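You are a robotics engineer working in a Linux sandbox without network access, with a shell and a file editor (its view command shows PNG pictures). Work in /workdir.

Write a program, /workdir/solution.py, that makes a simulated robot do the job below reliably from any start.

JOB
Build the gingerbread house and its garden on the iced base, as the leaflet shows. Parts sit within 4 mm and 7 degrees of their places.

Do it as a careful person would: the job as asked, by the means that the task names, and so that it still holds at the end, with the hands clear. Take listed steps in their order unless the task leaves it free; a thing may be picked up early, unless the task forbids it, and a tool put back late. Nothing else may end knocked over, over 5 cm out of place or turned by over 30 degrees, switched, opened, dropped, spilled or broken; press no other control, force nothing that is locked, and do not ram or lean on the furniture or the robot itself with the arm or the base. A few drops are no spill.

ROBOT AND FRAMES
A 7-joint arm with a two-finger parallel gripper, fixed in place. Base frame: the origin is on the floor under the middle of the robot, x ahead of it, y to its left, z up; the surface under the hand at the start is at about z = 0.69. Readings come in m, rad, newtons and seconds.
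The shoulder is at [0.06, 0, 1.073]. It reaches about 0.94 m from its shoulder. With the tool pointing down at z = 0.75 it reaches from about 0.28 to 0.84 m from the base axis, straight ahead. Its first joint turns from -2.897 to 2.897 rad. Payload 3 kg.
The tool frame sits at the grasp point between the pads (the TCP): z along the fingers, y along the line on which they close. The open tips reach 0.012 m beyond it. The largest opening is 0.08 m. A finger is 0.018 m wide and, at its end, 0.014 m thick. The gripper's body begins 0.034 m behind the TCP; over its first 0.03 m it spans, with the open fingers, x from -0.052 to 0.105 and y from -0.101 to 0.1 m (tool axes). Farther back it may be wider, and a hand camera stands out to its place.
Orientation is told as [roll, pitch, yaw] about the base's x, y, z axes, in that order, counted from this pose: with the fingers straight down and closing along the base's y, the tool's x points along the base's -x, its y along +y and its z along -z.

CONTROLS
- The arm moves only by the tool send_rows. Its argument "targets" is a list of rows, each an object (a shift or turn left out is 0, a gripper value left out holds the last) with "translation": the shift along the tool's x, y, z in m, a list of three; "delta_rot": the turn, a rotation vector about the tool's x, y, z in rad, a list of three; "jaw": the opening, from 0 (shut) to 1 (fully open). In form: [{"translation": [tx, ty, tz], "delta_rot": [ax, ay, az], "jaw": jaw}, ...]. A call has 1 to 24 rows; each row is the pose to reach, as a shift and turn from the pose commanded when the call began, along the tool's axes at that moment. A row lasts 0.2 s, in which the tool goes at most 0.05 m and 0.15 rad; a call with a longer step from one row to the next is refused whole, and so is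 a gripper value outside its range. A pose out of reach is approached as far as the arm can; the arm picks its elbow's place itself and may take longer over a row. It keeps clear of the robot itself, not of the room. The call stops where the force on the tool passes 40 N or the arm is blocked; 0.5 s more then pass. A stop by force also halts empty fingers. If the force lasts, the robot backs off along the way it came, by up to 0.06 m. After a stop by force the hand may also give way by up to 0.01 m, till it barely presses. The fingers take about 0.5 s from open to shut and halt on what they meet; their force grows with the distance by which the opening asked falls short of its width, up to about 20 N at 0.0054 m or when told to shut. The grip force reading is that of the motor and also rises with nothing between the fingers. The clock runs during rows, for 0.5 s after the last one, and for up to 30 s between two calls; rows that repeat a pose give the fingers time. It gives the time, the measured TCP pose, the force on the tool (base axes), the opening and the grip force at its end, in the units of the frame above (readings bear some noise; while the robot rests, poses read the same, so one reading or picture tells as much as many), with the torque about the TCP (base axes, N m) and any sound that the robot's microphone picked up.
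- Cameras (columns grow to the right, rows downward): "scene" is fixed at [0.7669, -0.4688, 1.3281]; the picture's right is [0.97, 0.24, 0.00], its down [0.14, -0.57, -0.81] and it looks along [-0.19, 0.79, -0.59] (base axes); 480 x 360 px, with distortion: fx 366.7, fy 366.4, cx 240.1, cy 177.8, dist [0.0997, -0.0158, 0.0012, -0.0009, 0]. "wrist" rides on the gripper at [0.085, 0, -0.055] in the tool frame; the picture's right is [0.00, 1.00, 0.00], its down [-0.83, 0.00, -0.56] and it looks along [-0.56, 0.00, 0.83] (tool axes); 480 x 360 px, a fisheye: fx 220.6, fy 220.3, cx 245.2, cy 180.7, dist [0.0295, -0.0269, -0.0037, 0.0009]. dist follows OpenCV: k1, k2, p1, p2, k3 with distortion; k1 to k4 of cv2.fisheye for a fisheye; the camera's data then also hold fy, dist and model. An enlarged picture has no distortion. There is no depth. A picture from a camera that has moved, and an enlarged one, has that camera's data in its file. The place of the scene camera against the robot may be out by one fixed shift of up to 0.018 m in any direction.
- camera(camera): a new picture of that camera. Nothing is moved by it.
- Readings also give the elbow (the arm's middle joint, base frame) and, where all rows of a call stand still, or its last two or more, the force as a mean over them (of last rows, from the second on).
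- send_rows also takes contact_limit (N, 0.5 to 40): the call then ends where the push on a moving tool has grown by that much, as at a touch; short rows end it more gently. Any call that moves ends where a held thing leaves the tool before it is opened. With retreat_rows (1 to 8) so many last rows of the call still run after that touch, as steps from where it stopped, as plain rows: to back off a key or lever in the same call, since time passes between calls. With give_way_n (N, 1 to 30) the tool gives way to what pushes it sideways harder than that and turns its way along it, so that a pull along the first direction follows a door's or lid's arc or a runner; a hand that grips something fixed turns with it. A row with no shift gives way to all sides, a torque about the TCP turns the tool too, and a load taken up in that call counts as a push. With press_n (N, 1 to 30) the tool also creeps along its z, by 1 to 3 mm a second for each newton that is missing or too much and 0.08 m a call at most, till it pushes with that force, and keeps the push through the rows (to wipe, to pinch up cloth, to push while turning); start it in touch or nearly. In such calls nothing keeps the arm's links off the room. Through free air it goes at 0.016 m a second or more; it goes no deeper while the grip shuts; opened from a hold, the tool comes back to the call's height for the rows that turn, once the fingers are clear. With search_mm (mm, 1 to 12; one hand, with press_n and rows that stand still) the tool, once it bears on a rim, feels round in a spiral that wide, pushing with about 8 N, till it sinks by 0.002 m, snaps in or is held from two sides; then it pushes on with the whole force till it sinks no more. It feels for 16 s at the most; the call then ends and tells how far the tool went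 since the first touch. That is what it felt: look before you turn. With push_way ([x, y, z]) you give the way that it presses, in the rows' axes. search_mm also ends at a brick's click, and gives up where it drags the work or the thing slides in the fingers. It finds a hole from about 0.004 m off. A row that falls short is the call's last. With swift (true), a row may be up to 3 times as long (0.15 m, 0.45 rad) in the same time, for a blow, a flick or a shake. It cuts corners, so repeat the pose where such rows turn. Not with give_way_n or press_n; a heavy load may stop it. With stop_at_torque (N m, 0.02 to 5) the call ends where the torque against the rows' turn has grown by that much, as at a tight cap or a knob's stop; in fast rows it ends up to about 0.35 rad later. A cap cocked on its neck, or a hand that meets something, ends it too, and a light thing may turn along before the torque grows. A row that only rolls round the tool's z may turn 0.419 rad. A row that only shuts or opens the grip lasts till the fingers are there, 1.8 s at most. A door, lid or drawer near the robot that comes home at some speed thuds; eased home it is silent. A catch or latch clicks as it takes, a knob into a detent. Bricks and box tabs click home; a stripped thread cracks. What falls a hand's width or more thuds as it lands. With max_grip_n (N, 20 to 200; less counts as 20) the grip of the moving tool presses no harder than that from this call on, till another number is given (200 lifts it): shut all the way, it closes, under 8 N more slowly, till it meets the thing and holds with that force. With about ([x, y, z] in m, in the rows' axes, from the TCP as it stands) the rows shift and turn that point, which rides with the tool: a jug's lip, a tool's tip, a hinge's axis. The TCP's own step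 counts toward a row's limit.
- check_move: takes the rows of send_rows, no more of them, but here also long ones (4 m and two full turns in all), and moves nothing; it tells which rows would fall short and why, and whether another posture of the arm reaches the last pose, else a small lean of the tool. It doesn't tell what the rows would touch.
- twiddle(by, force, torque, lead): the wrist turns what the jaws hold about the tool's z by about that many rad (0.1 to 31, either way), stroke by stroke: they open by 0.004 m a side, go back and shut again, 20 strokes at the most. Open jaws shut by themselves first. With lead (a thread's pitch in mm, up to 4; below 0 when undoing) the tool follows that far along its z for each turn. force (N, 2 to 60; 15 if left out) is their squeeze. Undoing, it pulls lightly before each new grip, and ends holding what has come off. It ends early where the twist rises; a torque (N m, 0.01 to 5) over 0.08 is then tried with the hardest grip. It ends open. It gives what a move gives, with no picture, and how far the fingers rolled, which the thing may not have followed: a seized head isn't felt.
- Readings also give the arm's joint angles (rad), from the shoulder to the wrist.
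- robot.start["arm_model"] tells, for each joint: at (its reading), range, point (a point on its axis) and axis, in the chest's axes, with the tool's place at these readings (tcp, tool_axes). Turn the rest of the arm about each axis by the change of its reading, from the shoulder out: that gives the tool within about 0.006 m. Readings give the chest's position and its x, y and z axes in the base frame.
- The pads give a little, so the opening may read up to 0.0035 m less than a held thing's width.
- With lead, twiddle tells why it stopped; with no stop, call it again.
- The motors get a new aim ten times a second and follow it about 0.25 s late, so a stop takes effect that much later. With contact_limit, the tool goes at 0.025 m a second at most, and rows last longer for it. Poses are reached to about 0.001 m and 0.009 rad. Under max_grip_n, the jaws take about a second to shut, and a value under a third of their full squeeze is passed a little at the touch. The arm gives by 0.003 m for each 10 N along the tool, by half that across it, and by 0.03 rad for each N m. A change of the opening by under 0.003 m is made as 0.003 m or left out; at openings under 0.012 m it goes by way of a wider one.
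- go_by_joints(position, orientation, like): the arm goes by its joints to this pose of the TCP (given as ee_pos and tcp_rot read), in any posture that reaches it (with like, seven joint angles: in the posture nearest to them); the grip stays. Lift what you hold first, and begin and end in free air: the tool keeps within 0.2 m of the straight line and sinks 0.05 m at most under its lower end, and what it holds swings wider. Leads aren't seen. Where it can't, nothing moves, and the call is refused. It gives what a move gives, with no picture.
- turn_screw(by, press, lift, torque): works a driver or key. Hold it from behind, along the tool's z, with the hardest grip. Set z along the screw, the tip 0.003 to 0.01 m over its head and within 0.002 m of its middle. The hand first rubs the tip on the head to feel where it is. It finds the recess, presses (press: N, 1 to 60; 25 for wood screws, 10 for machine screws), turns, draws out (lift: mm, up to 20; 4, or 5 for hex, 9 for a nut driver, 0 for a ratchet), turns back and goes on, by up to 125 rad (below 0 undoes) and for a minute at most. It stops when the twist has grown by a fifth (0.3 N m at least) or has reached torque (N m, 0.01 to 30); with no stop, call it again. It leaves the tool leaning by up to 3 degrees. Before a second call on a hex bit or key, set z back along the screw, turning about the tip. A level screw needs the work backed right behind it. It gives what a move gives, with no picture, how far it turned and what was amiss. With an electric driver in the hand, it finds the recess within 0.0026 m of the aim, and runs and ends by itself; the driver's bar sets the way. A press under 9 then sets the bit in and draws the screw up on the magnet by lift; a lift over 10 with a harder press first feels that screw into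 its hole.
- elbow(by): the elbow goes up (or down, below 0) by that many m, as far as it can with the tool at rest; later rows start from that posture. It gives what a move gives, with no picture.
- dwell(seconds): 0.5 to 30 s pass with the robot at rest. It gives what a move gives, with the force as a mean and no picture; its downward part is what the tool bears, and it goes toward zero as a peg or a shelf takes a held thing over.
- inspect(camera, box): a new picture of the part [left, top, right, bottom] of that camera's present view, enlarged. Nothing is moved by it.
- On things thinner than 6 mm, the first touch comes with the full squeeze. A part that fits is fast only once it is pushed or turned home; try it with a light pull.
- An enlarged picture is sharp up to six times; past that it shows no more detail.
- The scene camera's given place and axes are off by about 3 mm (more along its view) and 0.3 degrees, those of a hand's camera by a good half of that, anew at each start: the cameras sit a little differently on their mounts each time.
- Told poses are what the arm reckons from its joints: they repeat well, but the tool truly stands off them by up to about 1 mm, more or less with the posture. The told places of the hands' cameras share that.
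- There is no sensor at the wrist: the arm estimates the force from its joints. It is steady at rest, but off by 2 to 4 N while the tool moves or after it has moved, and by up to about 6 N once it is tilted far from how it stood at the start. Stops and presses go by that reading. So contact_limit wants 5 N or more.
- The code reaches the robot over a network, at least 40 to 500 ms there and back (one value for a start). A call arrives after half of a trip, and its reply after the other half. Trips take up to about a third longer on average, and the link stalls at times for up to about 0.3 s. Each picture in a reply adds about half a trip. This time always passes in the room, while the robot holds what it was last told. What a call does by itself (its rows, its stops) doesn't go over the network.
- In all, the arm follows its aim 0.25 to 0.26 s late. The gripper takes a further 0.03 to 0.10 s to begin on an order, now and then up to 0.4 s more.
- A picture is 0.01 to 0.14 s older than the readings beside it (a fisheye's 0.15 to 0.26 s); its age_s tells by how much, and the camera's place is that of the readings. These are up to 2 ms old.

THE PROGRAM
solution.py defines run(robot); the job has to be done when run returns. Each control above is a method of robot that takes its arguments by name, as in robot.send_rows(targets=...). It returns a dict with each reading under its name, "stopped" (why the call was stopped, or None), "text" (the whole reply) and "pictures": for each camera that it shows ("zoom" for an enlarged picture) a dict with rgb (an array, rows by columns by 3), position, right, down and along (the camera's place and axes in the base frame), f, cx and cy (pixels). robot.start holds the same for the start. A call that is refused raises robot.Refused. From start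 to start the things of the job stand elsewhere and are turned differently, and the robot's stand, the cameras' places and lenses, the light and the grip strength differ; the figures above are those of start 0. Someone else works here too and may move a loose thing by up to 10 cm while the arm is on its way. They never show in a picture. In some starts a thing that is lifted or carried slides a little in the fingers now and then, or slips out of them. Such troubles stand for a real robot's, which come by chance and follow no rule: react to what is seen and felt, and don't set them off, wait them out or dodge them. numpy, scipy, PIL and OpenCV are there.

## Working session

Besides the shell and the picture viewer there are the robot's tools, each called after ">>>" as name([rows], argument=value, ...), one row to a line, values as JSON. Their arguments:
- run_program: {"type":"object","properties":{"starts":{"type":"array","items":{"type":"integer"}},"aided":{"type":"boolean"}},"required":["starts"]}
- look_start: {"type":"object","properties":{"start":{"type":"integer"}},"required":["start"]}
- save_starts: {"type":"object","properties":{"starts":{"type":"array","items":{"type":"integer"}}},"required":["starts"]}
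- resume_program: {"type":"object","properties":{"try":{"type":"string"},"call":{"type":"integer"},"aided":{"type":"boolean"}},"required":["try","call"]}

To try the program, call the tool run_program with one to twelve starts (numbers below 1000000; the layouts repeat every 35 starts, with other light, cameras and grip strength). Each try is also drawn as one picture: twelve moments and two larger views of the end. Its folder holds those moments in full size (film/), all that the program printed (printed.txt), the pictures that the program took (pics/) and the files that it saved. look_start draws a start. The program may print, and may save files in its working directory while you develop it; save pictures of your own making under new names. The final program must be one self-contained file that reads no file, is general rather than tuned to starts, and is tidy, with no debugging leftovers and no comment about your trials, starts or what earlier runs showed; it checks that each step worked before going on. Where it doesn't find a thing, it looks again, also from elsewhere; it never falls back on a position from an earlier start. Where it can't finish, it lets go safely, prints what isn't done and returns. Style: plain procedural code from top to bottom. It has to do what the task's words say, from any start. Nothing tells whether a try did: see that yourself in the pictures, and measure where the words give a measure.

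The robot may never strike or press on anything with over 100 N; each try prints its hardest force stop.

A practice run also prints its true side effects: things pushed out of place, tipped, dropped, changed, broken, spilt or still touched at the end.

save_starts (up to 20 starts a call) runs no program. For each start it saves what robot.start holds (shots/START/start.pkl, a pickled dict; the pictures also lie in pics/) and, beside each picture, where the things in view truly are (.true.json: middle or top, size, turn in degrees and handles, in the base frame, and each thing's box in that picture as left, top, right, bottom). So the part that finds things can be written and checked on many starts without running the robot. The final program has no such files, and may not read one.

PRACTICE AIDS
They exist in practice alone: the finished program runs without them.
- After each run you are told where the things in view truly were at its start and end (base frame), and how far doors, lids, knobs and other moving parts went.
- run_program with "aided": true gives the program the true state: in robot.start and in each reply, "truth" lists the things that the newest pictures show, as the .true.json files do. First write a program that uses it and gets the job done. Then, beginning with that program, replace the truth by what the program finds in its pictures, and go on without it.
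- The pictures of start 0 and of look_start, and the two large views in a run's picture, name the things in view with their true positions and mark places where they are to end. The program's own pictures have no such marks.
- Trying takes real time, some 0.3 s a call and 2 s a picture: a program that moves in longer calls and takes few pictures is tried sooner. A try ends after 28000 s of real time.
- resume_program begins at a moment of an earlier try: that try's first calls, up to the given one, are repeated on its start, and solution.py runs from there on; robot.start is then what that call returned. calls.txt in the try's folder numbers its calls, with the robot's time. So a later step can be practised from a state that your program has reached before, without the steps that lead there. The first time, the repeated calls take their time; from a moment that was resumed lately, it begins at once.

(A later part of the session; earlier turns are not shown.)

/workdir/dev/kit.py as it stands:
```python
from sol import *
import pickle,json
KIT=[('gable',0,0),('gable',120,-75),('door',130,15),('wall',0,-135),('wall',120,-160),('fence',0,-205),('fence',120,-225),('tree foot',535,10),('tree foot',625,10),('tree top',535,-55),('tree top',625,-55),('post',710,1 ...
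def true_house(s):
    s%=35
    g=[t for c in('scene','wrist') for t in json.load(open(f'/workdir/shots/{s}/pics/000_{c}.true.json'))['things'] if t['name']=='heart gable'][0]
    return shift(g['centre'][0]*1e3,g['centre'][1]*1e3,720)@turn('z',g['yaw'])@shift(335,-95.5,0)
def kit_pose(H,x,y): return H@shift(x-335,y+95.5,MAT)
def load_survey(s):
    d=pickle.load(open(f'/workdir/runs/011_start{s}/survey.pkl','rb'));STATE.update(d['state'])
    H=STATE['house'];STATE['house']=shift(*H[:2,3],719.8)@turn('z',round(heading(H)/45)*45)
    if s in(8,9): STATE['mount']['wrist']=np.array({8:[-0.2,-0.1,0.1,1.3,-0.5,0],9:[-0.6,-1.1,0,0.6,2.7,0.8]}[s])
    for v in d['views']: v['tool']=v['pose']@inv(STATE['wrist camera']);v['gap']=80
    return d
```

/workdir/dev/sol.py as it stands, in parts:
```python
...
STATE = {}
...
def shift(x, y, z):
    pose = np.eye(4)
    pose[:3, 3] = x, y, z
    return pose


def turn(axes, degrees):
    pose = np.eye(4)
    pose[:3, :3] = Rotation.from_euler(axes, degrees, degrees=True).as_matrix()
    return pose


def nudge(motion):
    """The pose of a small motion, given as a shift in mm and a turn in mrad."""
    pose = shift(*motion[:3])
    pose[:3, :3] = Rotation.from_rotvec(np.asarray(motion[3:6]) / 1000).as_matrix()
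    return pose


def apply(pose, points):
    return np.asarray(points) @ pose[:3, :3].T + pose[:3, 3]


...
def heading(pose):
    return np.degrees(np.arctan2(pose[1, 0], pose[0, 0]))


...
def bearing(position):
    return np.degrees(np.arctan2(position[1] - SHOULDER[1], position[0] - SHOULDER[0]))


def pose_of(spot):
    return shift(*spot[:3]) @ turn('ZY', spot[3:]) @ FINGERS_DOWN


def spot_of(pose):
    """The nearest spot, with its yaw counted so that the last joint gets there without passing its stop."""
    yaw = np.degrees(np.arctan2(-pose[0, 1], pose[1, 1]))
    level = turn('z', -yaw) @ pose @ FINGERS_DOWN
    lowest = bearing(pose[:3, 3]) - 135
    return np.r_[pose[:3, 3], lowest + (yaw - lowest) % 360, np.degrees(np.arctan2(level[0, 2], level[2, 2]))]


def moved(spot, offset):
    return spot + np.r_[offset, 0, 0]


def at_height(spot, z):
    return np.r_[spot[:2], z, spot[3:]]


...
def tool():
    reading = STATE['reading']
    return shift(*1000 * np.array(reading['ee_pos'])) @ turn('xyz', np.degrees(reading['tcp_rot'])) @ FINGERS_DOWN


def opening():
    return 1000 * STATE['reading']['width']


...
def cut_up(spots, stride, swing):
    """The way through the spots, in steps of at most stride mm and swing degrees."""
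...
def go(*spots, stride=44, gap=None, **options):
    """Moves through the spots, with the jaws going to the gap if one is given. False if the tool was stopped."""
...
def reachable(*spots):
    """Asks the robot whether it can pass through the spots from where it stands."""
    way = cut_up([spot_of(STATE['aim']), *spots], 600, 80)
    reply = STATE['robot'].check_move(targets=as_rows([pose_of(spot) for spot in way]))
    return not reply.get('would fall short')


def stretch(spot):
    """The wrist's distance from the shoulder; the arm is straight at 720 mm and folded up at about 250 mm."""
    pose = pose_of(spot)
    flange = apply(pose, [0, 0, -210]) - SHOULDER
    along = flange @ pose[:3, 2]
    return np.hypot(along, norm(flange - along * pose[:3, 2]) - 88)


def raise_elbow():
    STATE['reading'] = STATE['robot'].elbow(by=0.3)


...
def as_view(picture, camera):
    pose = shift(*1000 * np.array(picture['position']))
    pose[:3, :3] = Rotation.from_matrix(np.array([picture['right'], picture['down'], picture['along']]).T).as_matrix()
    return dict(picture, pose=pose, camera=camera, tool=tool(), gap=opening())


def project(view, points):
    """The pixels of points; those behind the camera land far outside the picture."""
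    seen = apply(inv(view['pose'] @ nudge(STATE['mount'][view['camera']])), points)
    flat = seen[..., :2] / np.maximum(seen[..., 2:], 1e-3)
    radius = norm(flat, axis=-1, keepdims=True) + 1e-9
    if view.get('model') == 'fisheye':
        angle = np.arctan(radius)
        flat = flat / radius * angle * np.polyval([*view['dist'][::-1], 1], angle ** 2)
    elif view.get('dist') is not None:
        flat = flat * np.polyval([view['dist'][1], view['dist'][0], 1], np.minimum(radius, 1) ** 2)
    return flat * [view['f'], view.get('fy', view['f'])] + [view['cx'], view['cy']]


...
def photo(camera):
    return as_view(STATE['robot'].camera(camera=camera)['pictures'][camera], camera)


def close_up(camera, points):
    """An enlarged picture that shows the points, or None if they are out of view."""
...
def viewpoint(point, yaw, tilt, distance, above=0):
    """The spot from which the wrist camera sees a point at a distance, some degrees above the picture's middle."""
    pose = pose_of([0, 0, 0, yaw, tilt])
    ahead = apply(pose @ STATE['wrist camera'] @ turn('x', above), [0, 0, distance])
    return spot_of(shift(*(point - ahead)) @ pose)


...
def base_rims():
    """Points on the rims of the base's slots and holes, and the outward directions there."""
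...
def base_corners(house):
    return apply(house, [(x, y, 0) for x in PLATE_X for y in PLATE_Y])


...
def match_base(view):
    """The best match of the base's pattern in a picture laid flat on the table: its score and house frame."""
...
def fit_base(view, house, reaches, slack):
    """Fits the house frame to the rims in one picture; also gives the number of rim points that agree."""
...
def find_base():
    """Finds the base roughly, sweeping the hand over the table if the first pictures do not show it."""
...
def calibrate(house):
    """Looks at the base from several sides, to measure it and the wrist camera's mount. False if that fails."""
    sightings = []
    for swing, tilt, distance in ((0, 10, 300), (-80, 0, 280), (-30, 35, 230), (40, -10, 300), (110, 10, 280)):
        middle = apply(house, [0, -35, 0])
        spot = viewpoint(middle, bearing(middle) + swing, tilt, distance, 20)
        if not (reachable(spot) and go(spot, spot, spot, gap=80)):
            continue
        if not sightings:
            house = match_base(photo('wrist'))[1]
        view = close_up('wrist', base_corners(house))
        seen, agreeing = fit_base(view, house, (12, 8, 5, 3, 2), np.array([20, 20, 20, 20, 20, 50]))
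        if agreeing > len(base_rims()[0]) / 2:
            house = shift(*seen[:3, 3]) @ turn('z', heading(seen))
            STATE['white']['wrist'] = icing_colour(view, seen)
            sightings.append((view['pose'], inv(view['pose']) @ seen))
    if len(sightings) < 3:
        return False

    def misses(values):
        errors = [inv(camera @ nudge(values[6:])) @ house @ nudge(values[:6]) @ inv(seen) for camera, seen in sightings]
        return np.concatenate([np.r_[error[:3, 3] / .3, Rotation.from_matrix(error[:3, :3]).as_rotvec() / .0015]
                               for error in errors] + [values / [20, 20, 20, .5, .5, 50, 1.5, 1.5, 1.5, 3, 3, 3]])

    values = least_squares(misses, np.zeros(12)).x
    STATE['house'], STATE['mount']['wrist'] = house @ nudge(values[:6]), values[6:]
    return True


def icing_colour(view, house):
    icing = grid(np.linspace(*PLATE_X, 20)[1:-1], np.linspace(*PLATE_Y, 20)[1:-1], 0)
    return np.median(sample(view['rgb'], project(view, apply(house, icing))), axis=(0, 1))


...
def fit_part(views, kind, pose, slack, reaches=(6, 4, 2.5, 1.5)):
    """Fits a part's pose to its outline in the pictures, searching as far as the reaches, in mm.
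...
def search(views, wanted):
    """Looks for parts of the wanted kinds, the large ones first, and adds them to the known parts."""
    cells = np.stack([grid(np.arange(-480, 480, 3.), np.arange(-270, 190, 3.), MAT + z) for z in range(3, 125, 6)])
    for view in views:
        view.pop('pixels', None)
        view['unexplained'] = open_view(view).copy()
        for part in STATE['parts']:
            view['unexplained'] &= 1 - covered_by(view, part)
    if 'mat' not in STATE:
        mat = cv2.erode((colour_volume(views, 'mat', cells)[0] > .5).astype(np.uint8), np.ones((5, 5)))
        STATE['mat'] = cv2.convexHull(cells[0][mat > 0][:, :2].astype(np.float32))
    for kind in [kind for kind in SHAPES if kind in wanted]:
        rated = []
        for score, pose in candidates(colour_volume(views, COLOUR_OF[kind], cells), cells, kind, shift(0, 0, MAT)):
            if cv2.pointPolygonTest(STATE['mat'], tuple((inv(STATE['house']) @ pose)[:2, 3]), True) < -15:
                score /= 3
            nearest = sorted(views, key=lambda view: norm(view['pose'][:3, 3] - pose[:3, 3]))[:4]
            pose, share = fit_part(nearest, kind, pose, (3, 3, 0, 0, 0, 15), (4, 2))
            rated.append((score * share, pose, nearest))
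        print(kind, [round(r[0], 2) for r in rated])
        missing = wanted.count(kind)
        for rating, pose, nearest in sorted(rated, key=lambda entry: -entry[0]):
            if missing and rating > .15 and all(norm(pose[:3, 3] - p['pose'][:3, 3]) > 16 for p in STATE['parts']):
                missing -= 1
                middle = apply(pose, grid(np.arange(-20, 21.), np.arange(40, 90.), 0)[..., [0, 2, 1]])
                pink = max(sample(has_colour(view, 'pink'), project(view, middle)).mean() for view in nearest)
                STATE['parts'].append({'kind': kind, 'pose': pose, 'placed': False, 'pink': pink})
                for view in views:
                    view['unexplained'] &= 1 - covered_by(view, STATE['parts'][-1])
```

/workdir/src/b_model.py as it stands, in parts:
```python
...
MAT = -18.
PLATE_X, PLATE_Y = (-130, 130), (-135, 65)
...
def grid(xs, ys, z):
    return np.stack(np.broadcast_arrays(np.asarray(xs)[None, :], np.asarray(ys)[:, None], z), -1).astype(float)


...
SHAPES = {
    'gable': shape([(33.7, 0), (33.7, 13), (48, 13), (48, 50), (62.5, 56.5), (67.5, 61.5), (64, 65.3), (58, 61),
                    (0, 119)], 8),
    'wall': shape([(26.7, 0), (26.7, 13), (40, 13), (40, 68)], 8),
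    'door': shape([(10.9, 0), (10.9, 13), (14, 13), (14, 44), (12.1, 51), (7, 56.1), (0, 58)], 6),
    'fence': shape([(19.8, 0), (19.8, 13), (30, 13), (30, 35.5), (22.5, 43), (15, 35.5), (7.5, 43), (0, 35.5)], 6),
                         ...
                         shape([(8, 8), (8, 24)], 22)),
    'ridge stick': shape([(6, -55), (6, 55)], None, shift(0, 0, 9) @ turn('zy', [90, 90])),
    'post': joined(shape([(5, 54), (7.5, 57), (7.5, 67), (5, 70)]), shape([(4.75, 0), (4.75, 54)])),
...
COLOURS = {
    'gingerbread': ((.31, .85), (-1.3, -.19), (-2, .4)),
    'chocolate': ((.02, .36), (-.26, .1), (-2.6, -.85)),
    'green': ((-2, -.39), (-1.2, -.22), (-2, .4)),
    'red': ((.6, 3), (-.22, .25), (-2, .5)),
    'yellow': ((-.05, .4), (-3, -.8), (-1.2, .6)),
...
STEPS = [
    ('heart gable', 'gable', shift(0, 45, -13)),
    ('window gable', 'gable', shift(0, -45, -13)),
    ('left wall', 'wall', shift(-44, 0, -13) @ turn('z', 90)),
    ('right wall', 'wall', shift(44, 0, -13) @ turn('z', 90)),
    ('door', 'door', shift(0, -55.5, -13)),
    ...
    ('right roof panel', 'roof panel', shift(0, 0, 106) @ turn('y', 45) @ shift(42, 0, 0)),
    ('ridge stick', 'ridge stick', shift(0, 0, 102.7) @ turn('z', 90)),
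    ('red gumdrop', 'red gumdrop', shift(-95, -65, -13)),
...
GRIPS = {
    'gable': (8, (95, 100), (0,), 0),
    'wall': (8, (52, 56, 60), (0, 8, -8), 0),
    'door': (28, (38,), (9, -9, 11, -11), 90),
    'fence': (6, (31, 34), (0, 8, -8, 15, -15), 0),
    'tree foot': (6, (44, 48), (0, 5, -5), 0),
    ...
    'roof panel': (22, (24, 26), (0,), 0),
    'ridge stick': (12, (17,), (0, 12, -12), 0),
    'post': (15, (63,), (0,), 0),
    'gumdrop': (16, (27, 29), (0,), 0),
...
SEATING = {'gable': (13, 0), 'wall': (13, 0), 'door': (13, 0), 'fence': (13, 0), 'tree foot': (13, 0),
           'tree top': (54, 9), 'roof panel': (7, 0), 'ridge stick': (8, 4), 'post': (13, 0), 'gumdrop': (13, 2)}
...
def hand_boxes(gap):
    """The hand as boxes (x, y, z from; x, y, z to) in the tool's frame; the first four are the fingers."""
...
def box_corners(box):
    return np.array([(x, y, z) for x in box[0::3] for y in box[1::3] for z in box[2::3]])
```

```bash
cd /workdir; python3 - <<'E'
s=open('src/c_arm.py').read()
s=s.replace("view['pose'] @ nudge(STATE['mount'][view['camera']])","view['pose'] @ STATE['mount'][view['camera']]")
open('src/c_arm.py','w').write(s)
s=open('src/d_base.py').read()
s=s.replace("house @ nudge(values[:6]), values[6:]\n","house @ nudge(values[:6]), nudge(values[6:])\n")
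s=s.replace('''def icing_colour''','''def calibrate_scene():
    """Measures the scene camera's mount on the base, if the arm does not hide it."""
    score, house = match_base(photo('scene'))
    view = close_up('scene', base_corners(house)) if score > .7 else None
    if view is not None:
        seen, agreeing = fit_base(view, house, (12, 8, 5, 3, 2), np.array([20, 20, 20, 10, 10, 50]))
        if agreeing > len(base_rims()[0]) / 2:
            STATE['white']['scene'] = icing_colour(view, seen)
            STATE['mount']['scene'] = inv(view['pose']) @ STATE['house'] @ inv(seen) @ view['pose']


def icing_colour''')
open('src/d_base.py','w').write(s)
s=open('src/b_model.py').read()
s=s.replace("shift(0, 0, 9) @ turn('zy', [90, 90])","shift(0, 0, 8) @ turn('zy', [90, 90])").replace("shift(0, 0, 102.7)","shift(0, 0, 103.7)").replace("'ridge stick': (12, (17,)","'ridge stick': (12, (16,)")
open('src/b_model.py','w').write(s)
s=open('src/e_find.py').read()
s=s.replace("        print(kind, [round(r[0], 2) for r in rated])\n","        note(kind, [round(r[0], 2) for r in rated])\n")
open('src/e_find.py','w').write(s)
s=open('dev/kit.py').read()
s=s.replace("    for v in d['views']: v['tool']","    STATE['mount']={k:nudge(m) for k,m in STATE['mount'].items()}\n    for v in d['views']: v['tool']")
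open('dev/kit.py','w').write(s)
E
cat > src/f_plan.py <<'E'


# ---------------------------------------------------------------- planning

def obstacles(without=None):
    """Points on the icing, on the parts, and in the room behind the base that is left to the leaflet."""
    icing = grid(np.arange(PLATE_X[0], PLATE_X[1] + 1, 5), np.arange(PLATE_Y[0], PLATE_Y[1] + 1, 5), 0)
    leaflet = apply(shift(0, 135, MAT) @ turn('x', 72), grid(np.arange(-160, 161, 10), np.arange(0, 290, 10), 0))
    fixed = apply(STATE['house'], np.vstack([icing.reshape(-1, 3), leaflet.reshape(-1, 3)]))
    return np.vstack([fixed] + [skin(part) for part in STATE['parts'] if part is not without])


def skin(part):
    return apply(part['pose'], SHAPES[part['kind']]['skin'])


def box_distances(boxes, pose, points):
    """How far each box, given in the frame of a pose, stays from the points and the mat; 20 mm at the most."""
    local = apply(inv(pose), points)
    local = local[((local > boxes[:, :3].min(0) - 20) & (local < boxes[:, 3:].max(0) + 20)).all(1)]
    apart = np.maximum(boxes[:, None, :3] - local, local - boxes[:, None, 3:]).clip(0)
    lowest = pose[2, 3] + np.minimum(boxes[:, :3] * pose[2, :3], boxes[:, 3:] * pose[2, :3]).sum(1)
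    return np.minimum(norm(apart, axis=-1).min(1, initial=20), lowest - STATE['house'][2, 3] - MAT)


def clearance(pose, gap, points):
    """The room around the hand; the fingers are allowed 4 mm less than the rest."""
    distances = box_distances(hand_boxes(gap), pose, points)
    return min(distances[:4].min() + 4, distances[4:].min())


def effort(spot):
    """Grows as the arm gets stretched or folded, or as its last joint nears a stop."""
    twist = abs(spot[3] - bearing(spot) - 45)
    return (max(0, stretch(spot) - 650) / 15 + max(0, 280 - stretch(spot)) / 15 + max(0, twist - 125) / 12
            + 99 * (stretch(spot) > 710))


def travel(goal, gap=None, load=None):
    """Takes the hand up, across and down to a spot, no higher than it and its load (part, pose in the hand) need."""
    here, points = spot_of(STATE['aim']), obstacles(load and load[0])
    width = max(gap or 0, opening())

    def free(spot):
        if load:
            body = SHAPES[load[0]['kind']]['skin']
            if box_distances(np.r_[body.min(0), body.max(0)][None], pose_of(spot) @ load[1], points)[0] < 12:
                return False
        return clearance(pose_of(spot), width, points) >= 14

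    for height in np.arange(min(here[2], goal[2]), 1100, 15):
        start, end = at_height(here, max(here[2], height)), at_height(goal, max(goal[2], height))
        if all(free(spot) for spot in cut_up([start, start, end], 15, 8)[::-1]):
            break
    return go(start, start, end, end, goal, goal, gap=gap)


def grasps(kind):
    """The ways to hold a kind of part, as (cost, pose of the tool in the part's frame)."""
    _, heights, offsets, twist = GRIPS[kind]
    tilts = {'ridge stick': (0,), 'roof panel': (0, 15, -15)}.get(kind, (0, 12, -12, 22, -22, 30, -30, 38, -38, 46, -46))
    return [(abs(tilt) / 12 + rank / 2 + abs(x) / 8, turn('z', twist) @ pose_of([x, 0, z, 0, tilt]))
            for tilt in tilts for rank, z in enumerate(heights) for x in offsets]


def plans(part, goal):
    """Yields ways to move a part, the best first: the grasp, and the part's pose there and at its goal."""
    kind, others = part['kind'], obstacles(part)
    gap, rooms, options = GRIPS[kind][0] + 12, {}, []
    spins = range(0, 360, 15 if SHAPES[kind]['round'] and kind != 'ridge stick' else 180)
    ends = [[pose @ turn('z', spin) for spin in spins] for pose in (part['pose'], goal)]
    lifts, yaw = (0, SEATING[kind][1]), spot_of(STATE['aim'])[3]

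    def room(end, spin, index):
        if (end, spin, index) not in rooms:
            pose = ends[end][spin] @ shift(0, 0, lifts[end])
            hand = pose @ choices[index][1]
            points = np.vstack([others, apply(pose, SHAPES[kind]['skin'])])
            least = clearance(hand, gap, points)
            for away in (shift(0, 0, -15), shift(0, 0, -BACK_OFF)):
                least = min(least, clearance(hand @ away, gap, points)) if least > 3 else least
            for rise in (15, 40):
                least = min(least, clearance(shift(0, 0, rise) @ hand, gap, others)) if least > 3 else least
            rooms[end, spin, index] = least
        return rooms[end, spin, index]

    choices = grasps(kind)
    for index, (cost, grasp) in enumerate(choices):
        picks, puts = [[(effort(spot), spin, spot[3]) for spin, spot in enumerate(spot_of(p @ grasp) for p in poses)]
                       for poses in ends]
        options += [(cost + e0 + e1 + (abs(y0 - y1) + abs(y0 - yaw)) / 150, index, s0, s1)
                    for e0, s0, y0 in picks for e1, s1, y1 in puts if e0 + e1 < 99]
    options.sort()
    for low, high in ((7.5, 99), (5.5, 7.5), (4.5, 5.5)):
        for _, index, s0, s1 in options:
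            if room(1, s1, index) >= low and low <= min(room(0, s0, index), room(1, s1, index)) < high:
                note('plan', round(_, 1), index, s0, s1, 'room', round(room(0, s0, index), 1), round(room(1, s1, index), 1))
                yield choices[index][1], ends[0][s0], ends[1][s1]


def workable_plan(part, goal):
    """The best plan whose whole way the arm can follow, or None."""
    for count, (grasp, source, target) in enumerate(plans(part, goal)):
        pick, put = spot_of(source @ grasp), spot_of(target @ grasp)
        above_pick, above_put = moved(pick, (0, 0, 100)), moved(put, (0, 0, 100))
        if reachable(above_pick, pick, above_pick, above_put, put):
            return grasp, source, target
        if count > 40:
            break
    return None


def spot_above(pose, kind, yaw):
    """A spot with this yaw from which the wrist camera looks down on a part as steeply as it can, or None."""
    body, points = apply(pose, SHAPES[kind]['skin']), obstacles()
    top = np.r_[body[:, :2].mean(0), body[:, 2].max()]
    spots = [(abs(34 - tilt - above) / 8 + distance / 50, viewpoint(top, yaw, tilt, distance, above))
             for tilt in (-15, 0, 15, 30, 45) for above in (19, 0) for distance in (130, 160, 200, 250)]
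    for _, spot in sorted(spots, key=lambda entry: entry[0] + effort(entry[1])):
        if clearance(pose_of(spot), 40, points) >= 15 and reachable(spot):
            return spot
    return None
E
sed -i 's/^for colour in (.red., .yellow., .purple.):/BACK_OFF = 35\n&/' src/b_model.py
cat > src/g_job.py <<'E'


# ---------------------------------------------------------------- the job

def survey_spots():
    """Spots for pictures of the whole mat: along its front, and back over its middle with the hand turned."""
    house = STATE['house']
    front = [spot_of(house @ pose_of([x, -110, 250, 90, -5])) for x in (-330, -210, -90, 90, 210, 330)]
    middle = []
    for x in (330, 210, 90, -90, -210, -330):
        point = apply(house, [x, -30, 0])
        middle.append(min((viewpoint(point, heading(house) + yaw, 15, 290, 19) for yaw in (0, 180)),
                          key=lambda spot: effort(spot) + abs(spot[3] - (middle or front)[-1][3]) / 60))
    return front + middle


def survey(spots):
    """Takes pictures from the spots and looks in them for the parts that are not known."""
    views = []
    for spot in spots:
        if reachable(spot) and travel(spot, gap=80):
            views.append(photo('wrist'))
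            keep('survey', views[-1])
            if 'scene' not in STATE['white'] and abs(apply(inv(STATE['house']), spot[:3])[0]) > 300:
                calibrate_scene()
    wanted = [kind for _, kind, _ in STEPS]
    for part in STATE['parts']:
        wanted.remove(part['kind'])
    if views:
        search(views, wanted)


def outline_box(kind, pose):
    body = SHAPES[kind]['skin']
    return apply(pose, box_corners(np.r_[body.min(0) - 5, body.max(0) + 5]))


def measure(part, yaw):
    """Looks down on a standing part and measures its place. False if it is not there."""
    kind = part['kind']
    spot = spot_above(part['pose'], kind, yaw)
    if spot is None or not travel(spot, gap=GRIPS[kind][0] + 12):
        return False
    view = close_up('wrist', outline_box(kind, part['pose']))
    pose, share = fit_part([view], kind, part['pose'], (5, 5, 0, 0, 0, 200), (6, 4, 2.5, 1.5, 1))
    keep('look', view, kind=kind, before=part['pose'], pose=pose, share=share)
    note('look', round(share, 2), small(inv(part['pose']) @ pose))
    part['pose'] = pose
    return share > .4


def settle(point, target, axis):
    """Shifts the tool until a point that rides with it is at the target, above all across the axis."""
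    for _ in range(4):
        error = target - apply(tool(), point)
        if norm(np.cross(error, axis)) < .35 and norm(error) < .9:
            break
        go(moved(spot_of(STATE['aim']), error))
    note('settled', _, (target - apply(tool(), point)).round(2))


def set_jaws(gap, rows=1, **options):
    STATE['reading'] = STATE['robot'].send_rows(targets=[{'jaw': gap / 80}] * rows, **options)


def holds(kind):
    return abs(opening() + 1 - GRIPS[kind][0]) < 2.5


def pick_up(part, grasp, source):
    """Takes a part and lifts it clear of its holder. Gives its pose in the hand, or None."""
    kind, hand = part['kind'], source @ grasp
    gap = GRIPS[kind][0] + 12
    if not travel(spot_of(hand @ shift(0, 0, -BACK_OFF)), gap):
        return None
    keep('pregrasp', close_up('wrist', outline_box(kind, source)), kind=kind, pose=source)
    if go(spot_of(hand), stride=4, contact_limit=8):
        settle(np.zeros(3), hand[:3, 3], hand[:3, 2])
        error = inv(hand) @ tool()
        swing = np.degrees(np.arctan2(error[0, 2], error[2, 2]))
        held = inv(grasp @ shift(error[0, 3], 0, error[2, 3]) @ turn('y', swing))
        set_jaws(0, 3, max_grip_n=20)
        note('grip', small(error), opening(), STATE['reading']['grasp_force'], STATE['reading']['force'], STATE['reading']['joint angles'])
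        if holds(kind) and go(moved(spot_of(STATE['aim']), (0, 0, 20)), stride=4) and holds(kind):
            keep('lifted', close_up('wrist', outline_box(kind, tool() @ held)), kind=kind, held=held)
            return held
    note('pick failed', STATE['reading']['text'])
    let_go(kind)
    return None


def let_go(kind):
    set_jaws(GRIPS[kind][0] + 12, 2)
    go(spot_of(STATE['aim'] @ shift(0, 0, -BACK_OFF)), stride=8)


def insert(kind, held, target):
    """Lowers the held part into its seat, trying a little to each side where it meets a rim. True once it is in."""
    entry, early = SEATING[kind]
    up, foot, height = target[:3, 2], held[:3, 3], entry + 2
    for offset in FEELING:
        settle(foot, apply(target, [*offset, height]), up)
        height = apply(inv(target) @ tool(), foot)[2]
        bottom = early or -1
        go(moved(spot_of(STATE['aim']), (bottom - height) * up), stride=1.2, contact_limit=7)
        height = apply(inv(target) @ tool(), foot)[2]
        note('insert', offset, small(inv(target) @ tool() @ held), STATE['reading']['stopped'], STATE['reading']['force'], STATE['reading']['ft_torque'], opening())
        if not holds(kind):
            return False
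        if height < early + 1.5:
            return True
        height += 2.5
        go(moved(spot_of(STATE['aim']), 2.5 * up))
    return False


FEELING = [(0, 0), (0, 1), (0, -1), (1.2, 0), (-1.2, 0), (0, 0), (1.2, 1), (-1.2, -1), (1.2, -1), (-1.2, 1), (0, 2), (0, -2), (2.4, 0), (-2.4, 0)]


def put_down(part, held, target):
    """Carries the held part to its place, puts it in and lets go. True if it went in."""
    kind = part['kind']

    def over(*offset):
        return spot_of(target @ shift(*offset) @ inv(held))

    hover = over(0, 0, SEATING[kind][0] + 6)
    lead_in = moved(hover, STATE['house'][:3, :3] @ (0, -22, 6)) if kind == 'door' else over(0, 0, {'wall': 72}.get(kind, SEATING[kind][0] + 20))
    ok = travel(lead_in, load=(part, held))
    note('carried', ok, opening(), STATE['reading']['stopped'], STATE['reading']['joint angles'])
    if not ok or not holds(kind):
        note(STATE['reading']['text'])
        return False
    if kind == 'wall':
        settle(held[:3, 3], apply(target, [0, 0, 72]), target[:3, 2])
    ok = go(hover, hover, stride=3, contact_limit=7)
    note('hover', ok, small(inv(target) @ tool() @ held), STATE['reading']['force'])
    box = outline_box(kind, tool() @ held)
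    keep('hover', close_up('wrist', box), kind=kind, held=held, target=target)
    keep('hover base', close_up('wrist', np.vstack([box, apply(target, grid([-50, 50], [-60, 60], 13).reshape(-1, 3))])), kind=kind, held=held, target=target)
    keep('hover scene', close_up('scene', box), kind=kind, held=held, target=target)
    done = insert(kind, held, target)
    part['pose'] = target if done else tool() @ held
    let_go(kind)
    keep('after', close_up('wrist', outline_box(kind, target)), kind=kind, target=target)
    keep('after scene', close_up('scene', outline_box(kind, target)), kind=kind, target=target)
    return done


def choose(name, kind):
    """The loose part to take for a step: the right gable, or else the one that stands nearest to the robot."""
    loose = [part for part in STATE['parts'] if part['kind'] == kind and not part['placed']]
    if kind == 'gable':
        loose = [part for part in loose if (part['pink'] > .15) == (name == 'heart gable')]
    return min(loose, key=lambda part: norm(part['pose'][:2, 3]), default=None)


def do_step(name, kind, place):
    goal = STATE['house'] @ place
    for attempt in range(3):
        note('=====', name, attempt, STATE['reading']['time_s'])
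        if choose(name, kind) is None:
            survey(survey_spots())
            continue
        part = choose(name, kind)
        raise_elbow()
        plan = workable_plan(part, goal)
        if plan is None:
            return False
        if not measure(part, spot_of(plan[1] @ plan[0])[3]):
            STATE['parts'] = [other for other in STATE['parts'] if other is not part]
            continue
        plan = workable_plan(part, goal)
        if plan is None:
            return False
        grasp, source, target = plan
        note('spots', spot_of(source @ grasp).round(), spot_of(target @ grasp).round())
        held = pick_up(part, grasp, source)
        if held is not None:
            part['placed'] = True
            return put_down(part, held, target)
    return False


def run(robot):
    STATE.update(robot=robot, reading=robot.start, parts=[], white={}, mount={'wrist': np.eye(4), 'scene': np.eye(4)})
    STATE['aim'] = tool()
    STATE['wrist camera'] = inv(tool()) @ as_view(robot.start['pictures']['wrist'], 'wrist')['pose']
    house = find_base()
    go(at_height(spot_of(STATE['aim']), max(tool()[2, 3], 980)))
    if house is None or not calibrate(house):
        print('Not done: the base was not found.')
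        return
    survey(survey_spots())
    for name, kind, place in STEPS:
        if not do_step(name, kind, place):
            print('Not done:', name)
    travel(at_height(spot_of(STATE['aim']), 950))
E
cat > dev/tail_log.py <<'E'


# DEV
import pickle as _pk, time as _time
np.set_printoptions(suppress=True, linewidth=200, legacy='1.25')
_T0 = _time.time()
_LAST = {}
def note(*a):
    with open('log.txt', 'a') as f: print(*a, file=f)
def small(T):
    return np.r_[T[:3, 3].round(2), (1e3 * Rotation.from_matrix(T[:3, :3]).as_rotvec()).round(0)]
def keep(label, view, **kw):
    if view is None:
        note('no view', label); return
    v = {k: x for k, x in view.items() if k not in COLOURS and k not in ('rgb', 'open', 'pixels', 'nearness', 'unexplained')}
    with open('keep.pkl', 'ab') as f:
        _pk.dump(dict(kw, label=label, view=v, call=_LAST['n'], truth=_LAST.get('truth'), house=STATE['house'], mount=dict(STATE['mount']), white=dict(STATE['white']),
                      cam=STATE['wrist camera'], parts=[dict(p) for p in STATE['parts']], time=STATE['reading']['time_s']), f)
class _Spy:
    def __init__(self, robot): self._r = robot; self.start = robot.start; self.Refused = robot.Refused; _LAST['n'] = 0
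    def __getattr__(self, name):
        def call(**kw):
            _LAST['n'] += 1
            r = getattr(self._r, name)(**kw)
            if r.get('pictures'): _LAST['truth'] = r.get('truth')
            if name == 'check_move' and r.get('would fall short'): note('  #%d check:' % _LAST['n'], r['text'][:300].replace('\n', ' '))
            if name != 'check_move' and (r.get('stopped') or 'sound' in r.get('text', '') or 'short' in r.get('text', '')):
                note('  #%d %s:' % (_LAST['n'], name), r.get('stopped'), {k: v for k, v in r.items() if k not in ('stopped', 'text', 'time_s', 'ee_pos', 'tcp_rot', 'force', 'ft_torque', 'width', 'grasp_force', 'joint angles', 'elbow', 'chest position', 'chest axes', 'pictures', 'truth')})
            return r
        return call
_run = run
def run(robot):
    _run(_Spy(robot))
    for i, (y, t) in enumerate(((90, 10), (0, 10))):
        s = viewpoint(apply(STATE['house'], [0, -35, 40]), heading(STATE['house']) + y, t, 260, 10)
        if reachable(s) and travel(s, gap=80): keep('end', close_up('wrist', np.vstack([base_corners(STATE['house']), apply(STATE['house'], [[0, 50, 120]])])))
    note('real', _time.time() - _T0, 'sim', STATE['reading']['time_s'])
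E
cat > mk.sh <<'E'
#!/bin/bash
cd /workdir; cat src/*.py dev/tail_log.py > solution.py; cat src/*.py > dev/sol.py; cat >> dev/sol.py <<'X'
np.set_printoptions(suppress=True, linewidth=200, legacy='1.25')
def note(*a):
    if STATE.get('verbose'): print(*a)
def small(T):
    return np.r_[T[:3, 3].round(2), (1e3 * Rotation.from_matrix(T[:3, :3]).as_rotvec()).round(0)]
def keep(*a,**k): pass
X
python3 -m pyflakes solution.py 2>/dev/null; python3 -c "import ast;ast.parse(open('solution.py').read())"
E
chmod +x mk.sh; ./mk.sh
cat > dev/t8.py <<'E'
from kit import *
import sys,time
for s in map(int,sys.argv[1:]):
    H=STATE['house']=true_house(s);STATE['aim']=pose_of([450,100,950,0,0])
    STATE['parts']=[dict(kind=k,pose=kit_pose(H,x,y),placed=False,pink=.4*(x==0)) for k,x,y in KIT+[('yellow gumdrop',103,-254)]]
    for name,kind,place in STEPS:
        t0=time.time();part=choose(name,kind);log=[]
        import sol;sol.note=lambda *a:log.append(a)
        pl=next(plans(part,H@place),None)
        if pl is None: print(s,name,'NO PLAN');
        else:
            g,a,b=pl;A,B=spot_of(a@g),spot_of(b@g)
            print(s,f'{name:17}',g[:3,3].round(),'tilt',round(A[4]),round(B[4]),'tw',round(A[3]-bearing(A)),round(B[3]-bearing(B)),'yawH',round(B[3]-heading(H)),'str',round(stretch(A)),round(stretch(B)),log[-1][-2:],round(time.time()-t0,1))
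            STATE['aim']=b@g
        part['pose']=H@place;part['placed']=True
E
cd dev; python3 t8.py 8 9
```

```text
8 heart gable       [ 0.  0. 95.] tilt 0 0 tw 84 116 yawH 180 str 522 528 (10.0, 10.0) 0.0
8 window gable      [ 0.  0. 95.] tilt 0 0 tw 96 120 yawH 180 str 446 450 (10.0, 10.0) 0.0
8 left wall         [ 0.  0. 60.] tilt 0 0 tw 97 24 yawH 90 str 371 475 (10.0, 9.9) 0.2
8 right wall        [ 0.  0. 60.] tilt 0 0 tw 82 32 yawH 90 str 397 516 (10.0, 9.9) 0.2
8 door              [ 0. 11. 38.] tilt 30 30 tw 186 211 yawH 270 str 470 390 (10.0, 7.8) 0.7
8 left tree foot    [ 0.  0. 48.] tilt 0 0 tw 127 108 yawH 180 str 691 472 (8.0, 10.0) 0.4
8 right tree foot   [ 0.  0. 44.] tilt 30 30 tw 132 -55 yawH 0 str 698 631 (8.0, 9.6) 0.1
8 left tree top     [ 0.  0. 63.] tilt 0 0 tw -49 18 yawH 90 str 639 467 (10.0, 7.5) 0.0
8 right tree top    [ 0.  0. 63.] tilt -22 -22 tw -44 35 yawH 90 str 656 506 (10.0, 7.6) 0.1
8 left roof panel   [ 0.  0. 24.] tilt 0 -45 tw -42 -66 yawH 0 str 569 439 (8.0, 8.0) 0.0
8 right roof panel  [ 0.  0. 24.] tilt 0 45 tw -36 -58 yawH 0 str 656 614 (8.0, 8.0) 0.0
8 ridge stick       [ 0.  0. 16.] tilt 0 0 tw -50 28 yawH 90 str 358 485 (8.0, 8.5) 0.0
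8 red gumdrop       [ 0.  0. 29.] tilt -12 -12 tw 20 -9 yawH 60 str 397 376 (10.0, 8.4) 0.7
8 yellow gumdrop    [ 0.  0. 29.] tilt -30 -30 tw 6 33 yawH 90 str 264 377 (10.0, 7.6) 2.9
8 purple gumdrop    [ 0.  0. 29.] tilt -12 -12 tw 53 69 yawH 120 str 445 489 (10.0, 8.4) 0.6
8 left post         [ 0.  0. 63.] tilt -30 -30 tw 5 -14 yawH 45 str 684 318 (10.0, 10.0) 0.1
8 right post NO PLAN
8 left fence        [ 0.  0. 31.] tilt -12 -12 tw -82 -65 yawH 0 str 319 350 (10.0, 8.6) 0.1
8 right fence       [-8.  0. 31.] tilt 0 0 tw 82 133 yawH 180 str 339 463 (10.0, 8.6) 0.1
9 heart gable       [ 0.  0. 95.] tilt 0 0 tw 82 117 yawH 180 str 474 477 (10.0, 10.0) 0.0
9 window gable      [ 0.  0. 95.] tilt 0 0 tw 95 122 yawH 180 str 396 399 (10.0, 10.0) 0.0
9 left wall         [ 0.  0. 60.] tilt 0 0 tw 96 25 yawH 90 str 322 425 (10.0, 9.9) 0.1
9 right wall        [ 0.  0. 60.] tilt 0 0 tw 79 33 yawH 90 str 351 466 (10.0, 9.9) 0.1
9 door              [ 0. 11. 38.] tilt 30 30 tw 185 213 yawH 270 str 424 347 (10.0, 7.8) 0.5
9 left tree foot    [ 0.  0. 48.] tilt 0 0 tw 129 108 yawH 180 str 643 421 (8.0, 10.0) 0.1
9 right tree foot   [ 0.  0. 48.] tilt 12 12 tw 134 127 yawH 180 str 677 492 (8.6, 9.2) 0.1
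9 left tree top     [ 0.  0. 63.] tilt 0 0 tw 132 18 yawH 90 str 592 415 (10.0, 7.5) 0.0
9 right tree top    [ 0.  0. 63.] tilt 0 0 tw 138 37 yawH 90 str 655 507 (10.0, 7.5) 0.0
9 left roof panel   [ 0.  0. 24.] tilt 0 -45 tw -40 -66 yawH 0 str 526 388 (8.0, 8.0) 0.0
9 right roof panel  [ 0.  0. 24.] tilt 0 45 tw -34 -57 yawH 0 str 616 568 (8.0, 8.0) 0.0
9 ridge stick       [ 0.  0. 16.] tilt 0 0 tw -46 29 yawH 90 str 315 434 (8.0, 8.5) 0.0
9 red gumdrop       [ 0.  0. 29.] tilt -12 -12 tw 24 -8 yawH 60 str 358 328 (10.0, 8.4) 0.7
9 yellow gumdrop    [ 0.  0. 29.] tilt -30 -30 tw 4 35 yawH 90 str 235 335 (10.0, 7.6) 3.9
9 purple gumdrop    [ 0.  0. 29.] tilt -12 -12 tw 57 72 yawH 120 str 408 445 (10.0, 8.4) 0.6
9 left post         [ 0.  0. 63.] tilt -22 -22 tw 7 -12 yawH 45 str 657 281 (10.0, 10.0) 0.1
9 right post        [ 0.  0. 63.] tilt -30 -30 tw 3 11 yawH 60 str 683 311 (10.0, 10.0) 0.1
9 left fence        [ 0.  0. 31.] tilt -12 -12 tw -83 -64 yawH 0 str 273 302 (10.0, 8.6) 0.1
9 right fence       [-8.  0. 31.] tilt 0 0 tw 78 136 yawH 180 str 296 418 (10.0, 8.6) 0.1
```

```bash
cd /workdir; python3 - <<'E'
s=open('src/b_model.py').read()
s=s.replace("'post': (15, (63,), (0,), 0)","'post': (15, (64, 67), (0, 3, -3, 6, -6), 0)")
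open('src/b_model.py','w').write(s)
s=open('src/f_plan.py').read()
s=s.replace("99 * (stretch(spot) > 710)","max(0, stretch(spot) - 700) / 3 + 99 * (stretch(spot) > 716)")
open('src/f_plan.py','w').write(s)
E
./mk.sh; cd dev; python3 t8.py 8 | grep post
```

```text
8 left post         [ 0.  0. 64.] tilt -30 -30 tw 5 -14 yawH 45 str 684 318 (10.0, 10.0) 0.7
8 right post        [-6.  0. 67.] tilt -46 -46 tw 1 -7 yawH 45 str 705 349 (10.0, 7.8) 0.6
```

>>> run_program(starts=[0,1,8], aided=true)

```text
start 0: the program ran to its end; ended at 1367 s after 1156 calls; force stops 0; side effects: gh fence1 is still touched; picture: runs/012_start0/film.png
truly, at the start (base frame, m): heart gable middle [0.402, 0.579, 0.762], turned -45.0 degrees; window gable middle [0.434, 0.441, 0.762], turned -45.0 degrees; house wall middle [0.307, 0.484, 0.736], turned -45.0 degrees; fence piece middle [0.257, 0.434, 0.724], turned -45.0 degrees; tree foot middle [0.788, 0.208, 0.736], turned -45.0 degrees; house wall middle [0.374, 0.381, 0.736], turned -45.0 degrees; fence piece middle [0.328, 0.335, 0.724], turned -45.0 degrees; tree foot middle [0.851, 0.144, 0.736], turned -45.0 degrees; chocolate door middle [0.505, 0.498, 0.731], turned -45.0 degrees; tree top middle [0.742, 0.162, 0.739], turned -45.0 degrees; candy post middle [0.911, 0.084, 0.737], turned -45.0 degrees; roof panel middle [0.664, 0.077, 0.714], turned -45.0 degrees; tree top middle [0.805, 0.098, 0.739], turned -45.0 degrees; candy post middle [0.865, 0.038, 0.737], turned -45.0 degrees; roof panel middle [0.745, -0.004, 0.714], turned -45.0 degrees; red gumdrop middle [0.515, 0.063, 0.716], turned -45.0 degrees
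truly, at the end (base frame, m): heart gable middle [0.606, 0.3, 0.766], turned -44.0 degrees; window gable middle [0.544, 0.236, 0.766], turned -44.0 degrees; house wall middle [0.39, 0.442, 0.718], turned -70.0 degrees; fence piece middle [0.257, 0.434, 0.724], turned -45.0 degrees; tree foot middle [0.417, 0.446, 0.717], turned 55.0 degrees; house wall middle [0.502, 0.317, 0.722], turned -164.0 degrees; fence piece middle [0.575, 0.275, 0.936], turned 135.0 degrees; tree foot middle [0.664, 0.203, 0.745], turned -44.0 degrees; chocolate door middle [0.519, 0.209, 0.721], turned -33.0 degrees; tree top middle [0.742, 0.162, 0.739], turned -45.0 degrees; candy post middle [0.536, 0.183, 0.725], turned -50.0 degrees; roof panel middle [0.47, 0.392, 0.731], turned -52.0 degrees; tree top middle [0.805, 0.099, 0.739], turned -45.0 degrees; candy post middle [0.488, 0.223, 0.728], turned -68.0 degrees; roof panel middle [0.604, 0.243, 0.805], turned -44.0 degrees; red gumdrop middle [0.441, 0.291, 0.727], turned -75.0 degrees
Not done: left wall
Not done: right wall
Not done: door
Not done: left tree foot
Not done: right tree foot
Not done: left tree top
Not done: right tree top
Not done: right roof panel
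Not done: ridge stick
Not done: red gumdrop
Not done: yellow gumdrop
Not done: purple gumdrop
Not done: left post
Not done: right post
Not done: left fence
Not done: right fence

start 1: the program ran to its end; ended at 725 s after 648 calls; force stops 0; side effects: none; picture: runs/012_start1/film.png
truly, at the start (base frame, m): heart gable middle [0.594, 0.025, 0.762], turned -90.0 degrees; window gable middle [0.519, -0.095, 0.762], turned -90.0 degrees; house wall middle [0.459, 0.025, 0.736], turned -90.0 degrees; fence piece middle [0.389, 0.025, 0.724], turned -90.0 degrees; tree foot middle [0.604, -0.51, 0.736], turned -90.0 degrees; house wall middle [0.434, -0.095, 0.736], turned -90.0 degrees; fence piece middle [0.369, -0.095, 0.724], turned -90.0 degrees; tree foot middle [0.604, -0.6, 0.736], turned -90.0 degrees; chocolate door middle [0.609, -0.105, 0.731], turned -90.0 degrees; tree top middle [0.539, -0.51, 0.739], turned -90.0 degrees; candy post middle [0.604, -0.685, 0.737], turned -90.0 degrees; roof panel middle [0.424, -0.515, 0.714], turned -90.0 degrees; tree top middle [0.539, -0.6, 0.739], turned -90.0 degrees; candy post middle [0.539, -0.685, 0.737], turned -90.0 degrees; roof panel middle [0.424, -0.63, 0.714], turned -90.0 degrees; red gumdrop middle [0.309, -0.42, 0.716], turned -90.0 degrees
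truly, at the end (base frame, m): heart gable middle [0.544, -0.311, 0.767], turned -90.0 degrees; window gable middle [0.453, -0.31, 0.767], turned -91.0 degrees; house wall middle [0.499, -0.355, 0.741], turned 180.0 degrees; fence piece middle [0.38, -0.4, 0.729], turned -91.0 degrees; tree foot middle [0.514, -0.21, 0.741], turned -91.0 degrees; house wall middle [0.499, -0.266, 0.741], turned 180.0 degrees; fence piece middle [0.382, -0.219, 0.729], turned -90.0 degrees; tree foot middle [0.514, -0.411, 0.741], turned -90.0 degrees; chocolate door middle [0.443, -0.31, 0.736], turned -90.0 degrees; tree top middle [0.514, -0.21, 0.757], turned 174.0 degrees; candy post middle [0.381, -0.346, 0.742], turned -66.0 degrees; roof panel middle [0.439, -0.184, 0.737], turned -170.0 degrees; tree top middle [0.513, -0.41, 0.757], turned -1.0 degrees; candy post middle [0.381, -0.274, 0.742], turned -89.0 degrees; roof panel middle [0.499, -0.349, 0.805], turned -90.0 degrees; yellow gumdrop middle [0.409, -0.31, 0.721], turned -113.0 degrees
Not done: left roof panel
Not done: ridge stick

start 8: the program ran to its end; ended at 741 s after 621 calls; force stops 0; side effects: none; picture: runs/012_start8/film.png
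truly, at the start (base frame, m): heart gable middle [0.438, 0.473, 0.762], turned -45.0 degrees; window gable middle [0.469, 0.335, 0.762], turned -45.0 degrees; house wall middle [0.342, 0.378, 0.736], turned -45.0 degrees; fence piece middle [0.293, 0.328, 0.724], turned -45.0 degrees; tree foot middle [0.823, 0.102, 0.736], turned -45.0 degrees; house wall middle [0.409, 0.275, 0.736], turned -45.0 degrees; fence piece middle [0.363, 0.229, 0.724], turned -45.0 degrees; tree foot middle [0.887, 0.038, 0.736], turned -45.0 degrees; chocolate door middle [0.54, 0.392, 0.731], turned -45.0 degrees; tree top middle [0.777, 0.056, 0.739], turned -45.0 degrees; candy post middle [0.947, -0.022, 0.737], turned -45.0 degrees; roof panel middle [0.699, -0.029, 0.714], turned -45.0 degrees; tree top middle [0.841, -0.008, 0.739], turned -45.0 degrees; candy post middle [0.901, -0.068, 0.737], turned -45.0 degrees; roof panel middle [0.781, -0.11, 0.714], turned -45.0 degrees; red gumdrop middle [0.551, -0.043, 0.716], turned -45.0 degrees
truly, at the end (base frame, m): heart gable middle [0.639, 0.201, 0.767], turned -45.0 degrees; window gable middle [0.576, 0.137, 0.767], turned -45.0 degrees; house wall middle [0.638, 0.138, 0.741], turned -135.0 degrees; fence piece middle [0.588, 0.022, 0.729], turned -45.0 degrees; tree foot middle [0.548, 0.25, 0.741], turned -45.0 degrees; fence piece middle [0.46, 0.15, 0.729], turned -45.0 degrees; tree foot middle [0.689, 0.109, 0.741], turned 135.0 degrees; chocolate door middle [0.568, 0.13, 0.736], turned -45.0 degrees; tree top middle [0.548, 0.251, 0.757], turned -135.0 degrees; candy post middle [0.549, 0.061, 0.742], turned -46.0 degrees; roof panel middle [0.58, 0.196, 0.805], turned -45.0 degrees; tree top middle [0.689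, 0.109, 0.757], turned 45.0 degrees; candy post middle [0.498, 0.111, 0.742], turned -48.0 degrees; roof panel middle [0.634, 0.141, 0.805], turned -45.0 degrees; red gumdrop middle [0.495, 0.191, 0.721], turned -51.0 degrees; yellow gumdrop middle [0.544, 0.106, 0.721], turned 44.0 degrees
```

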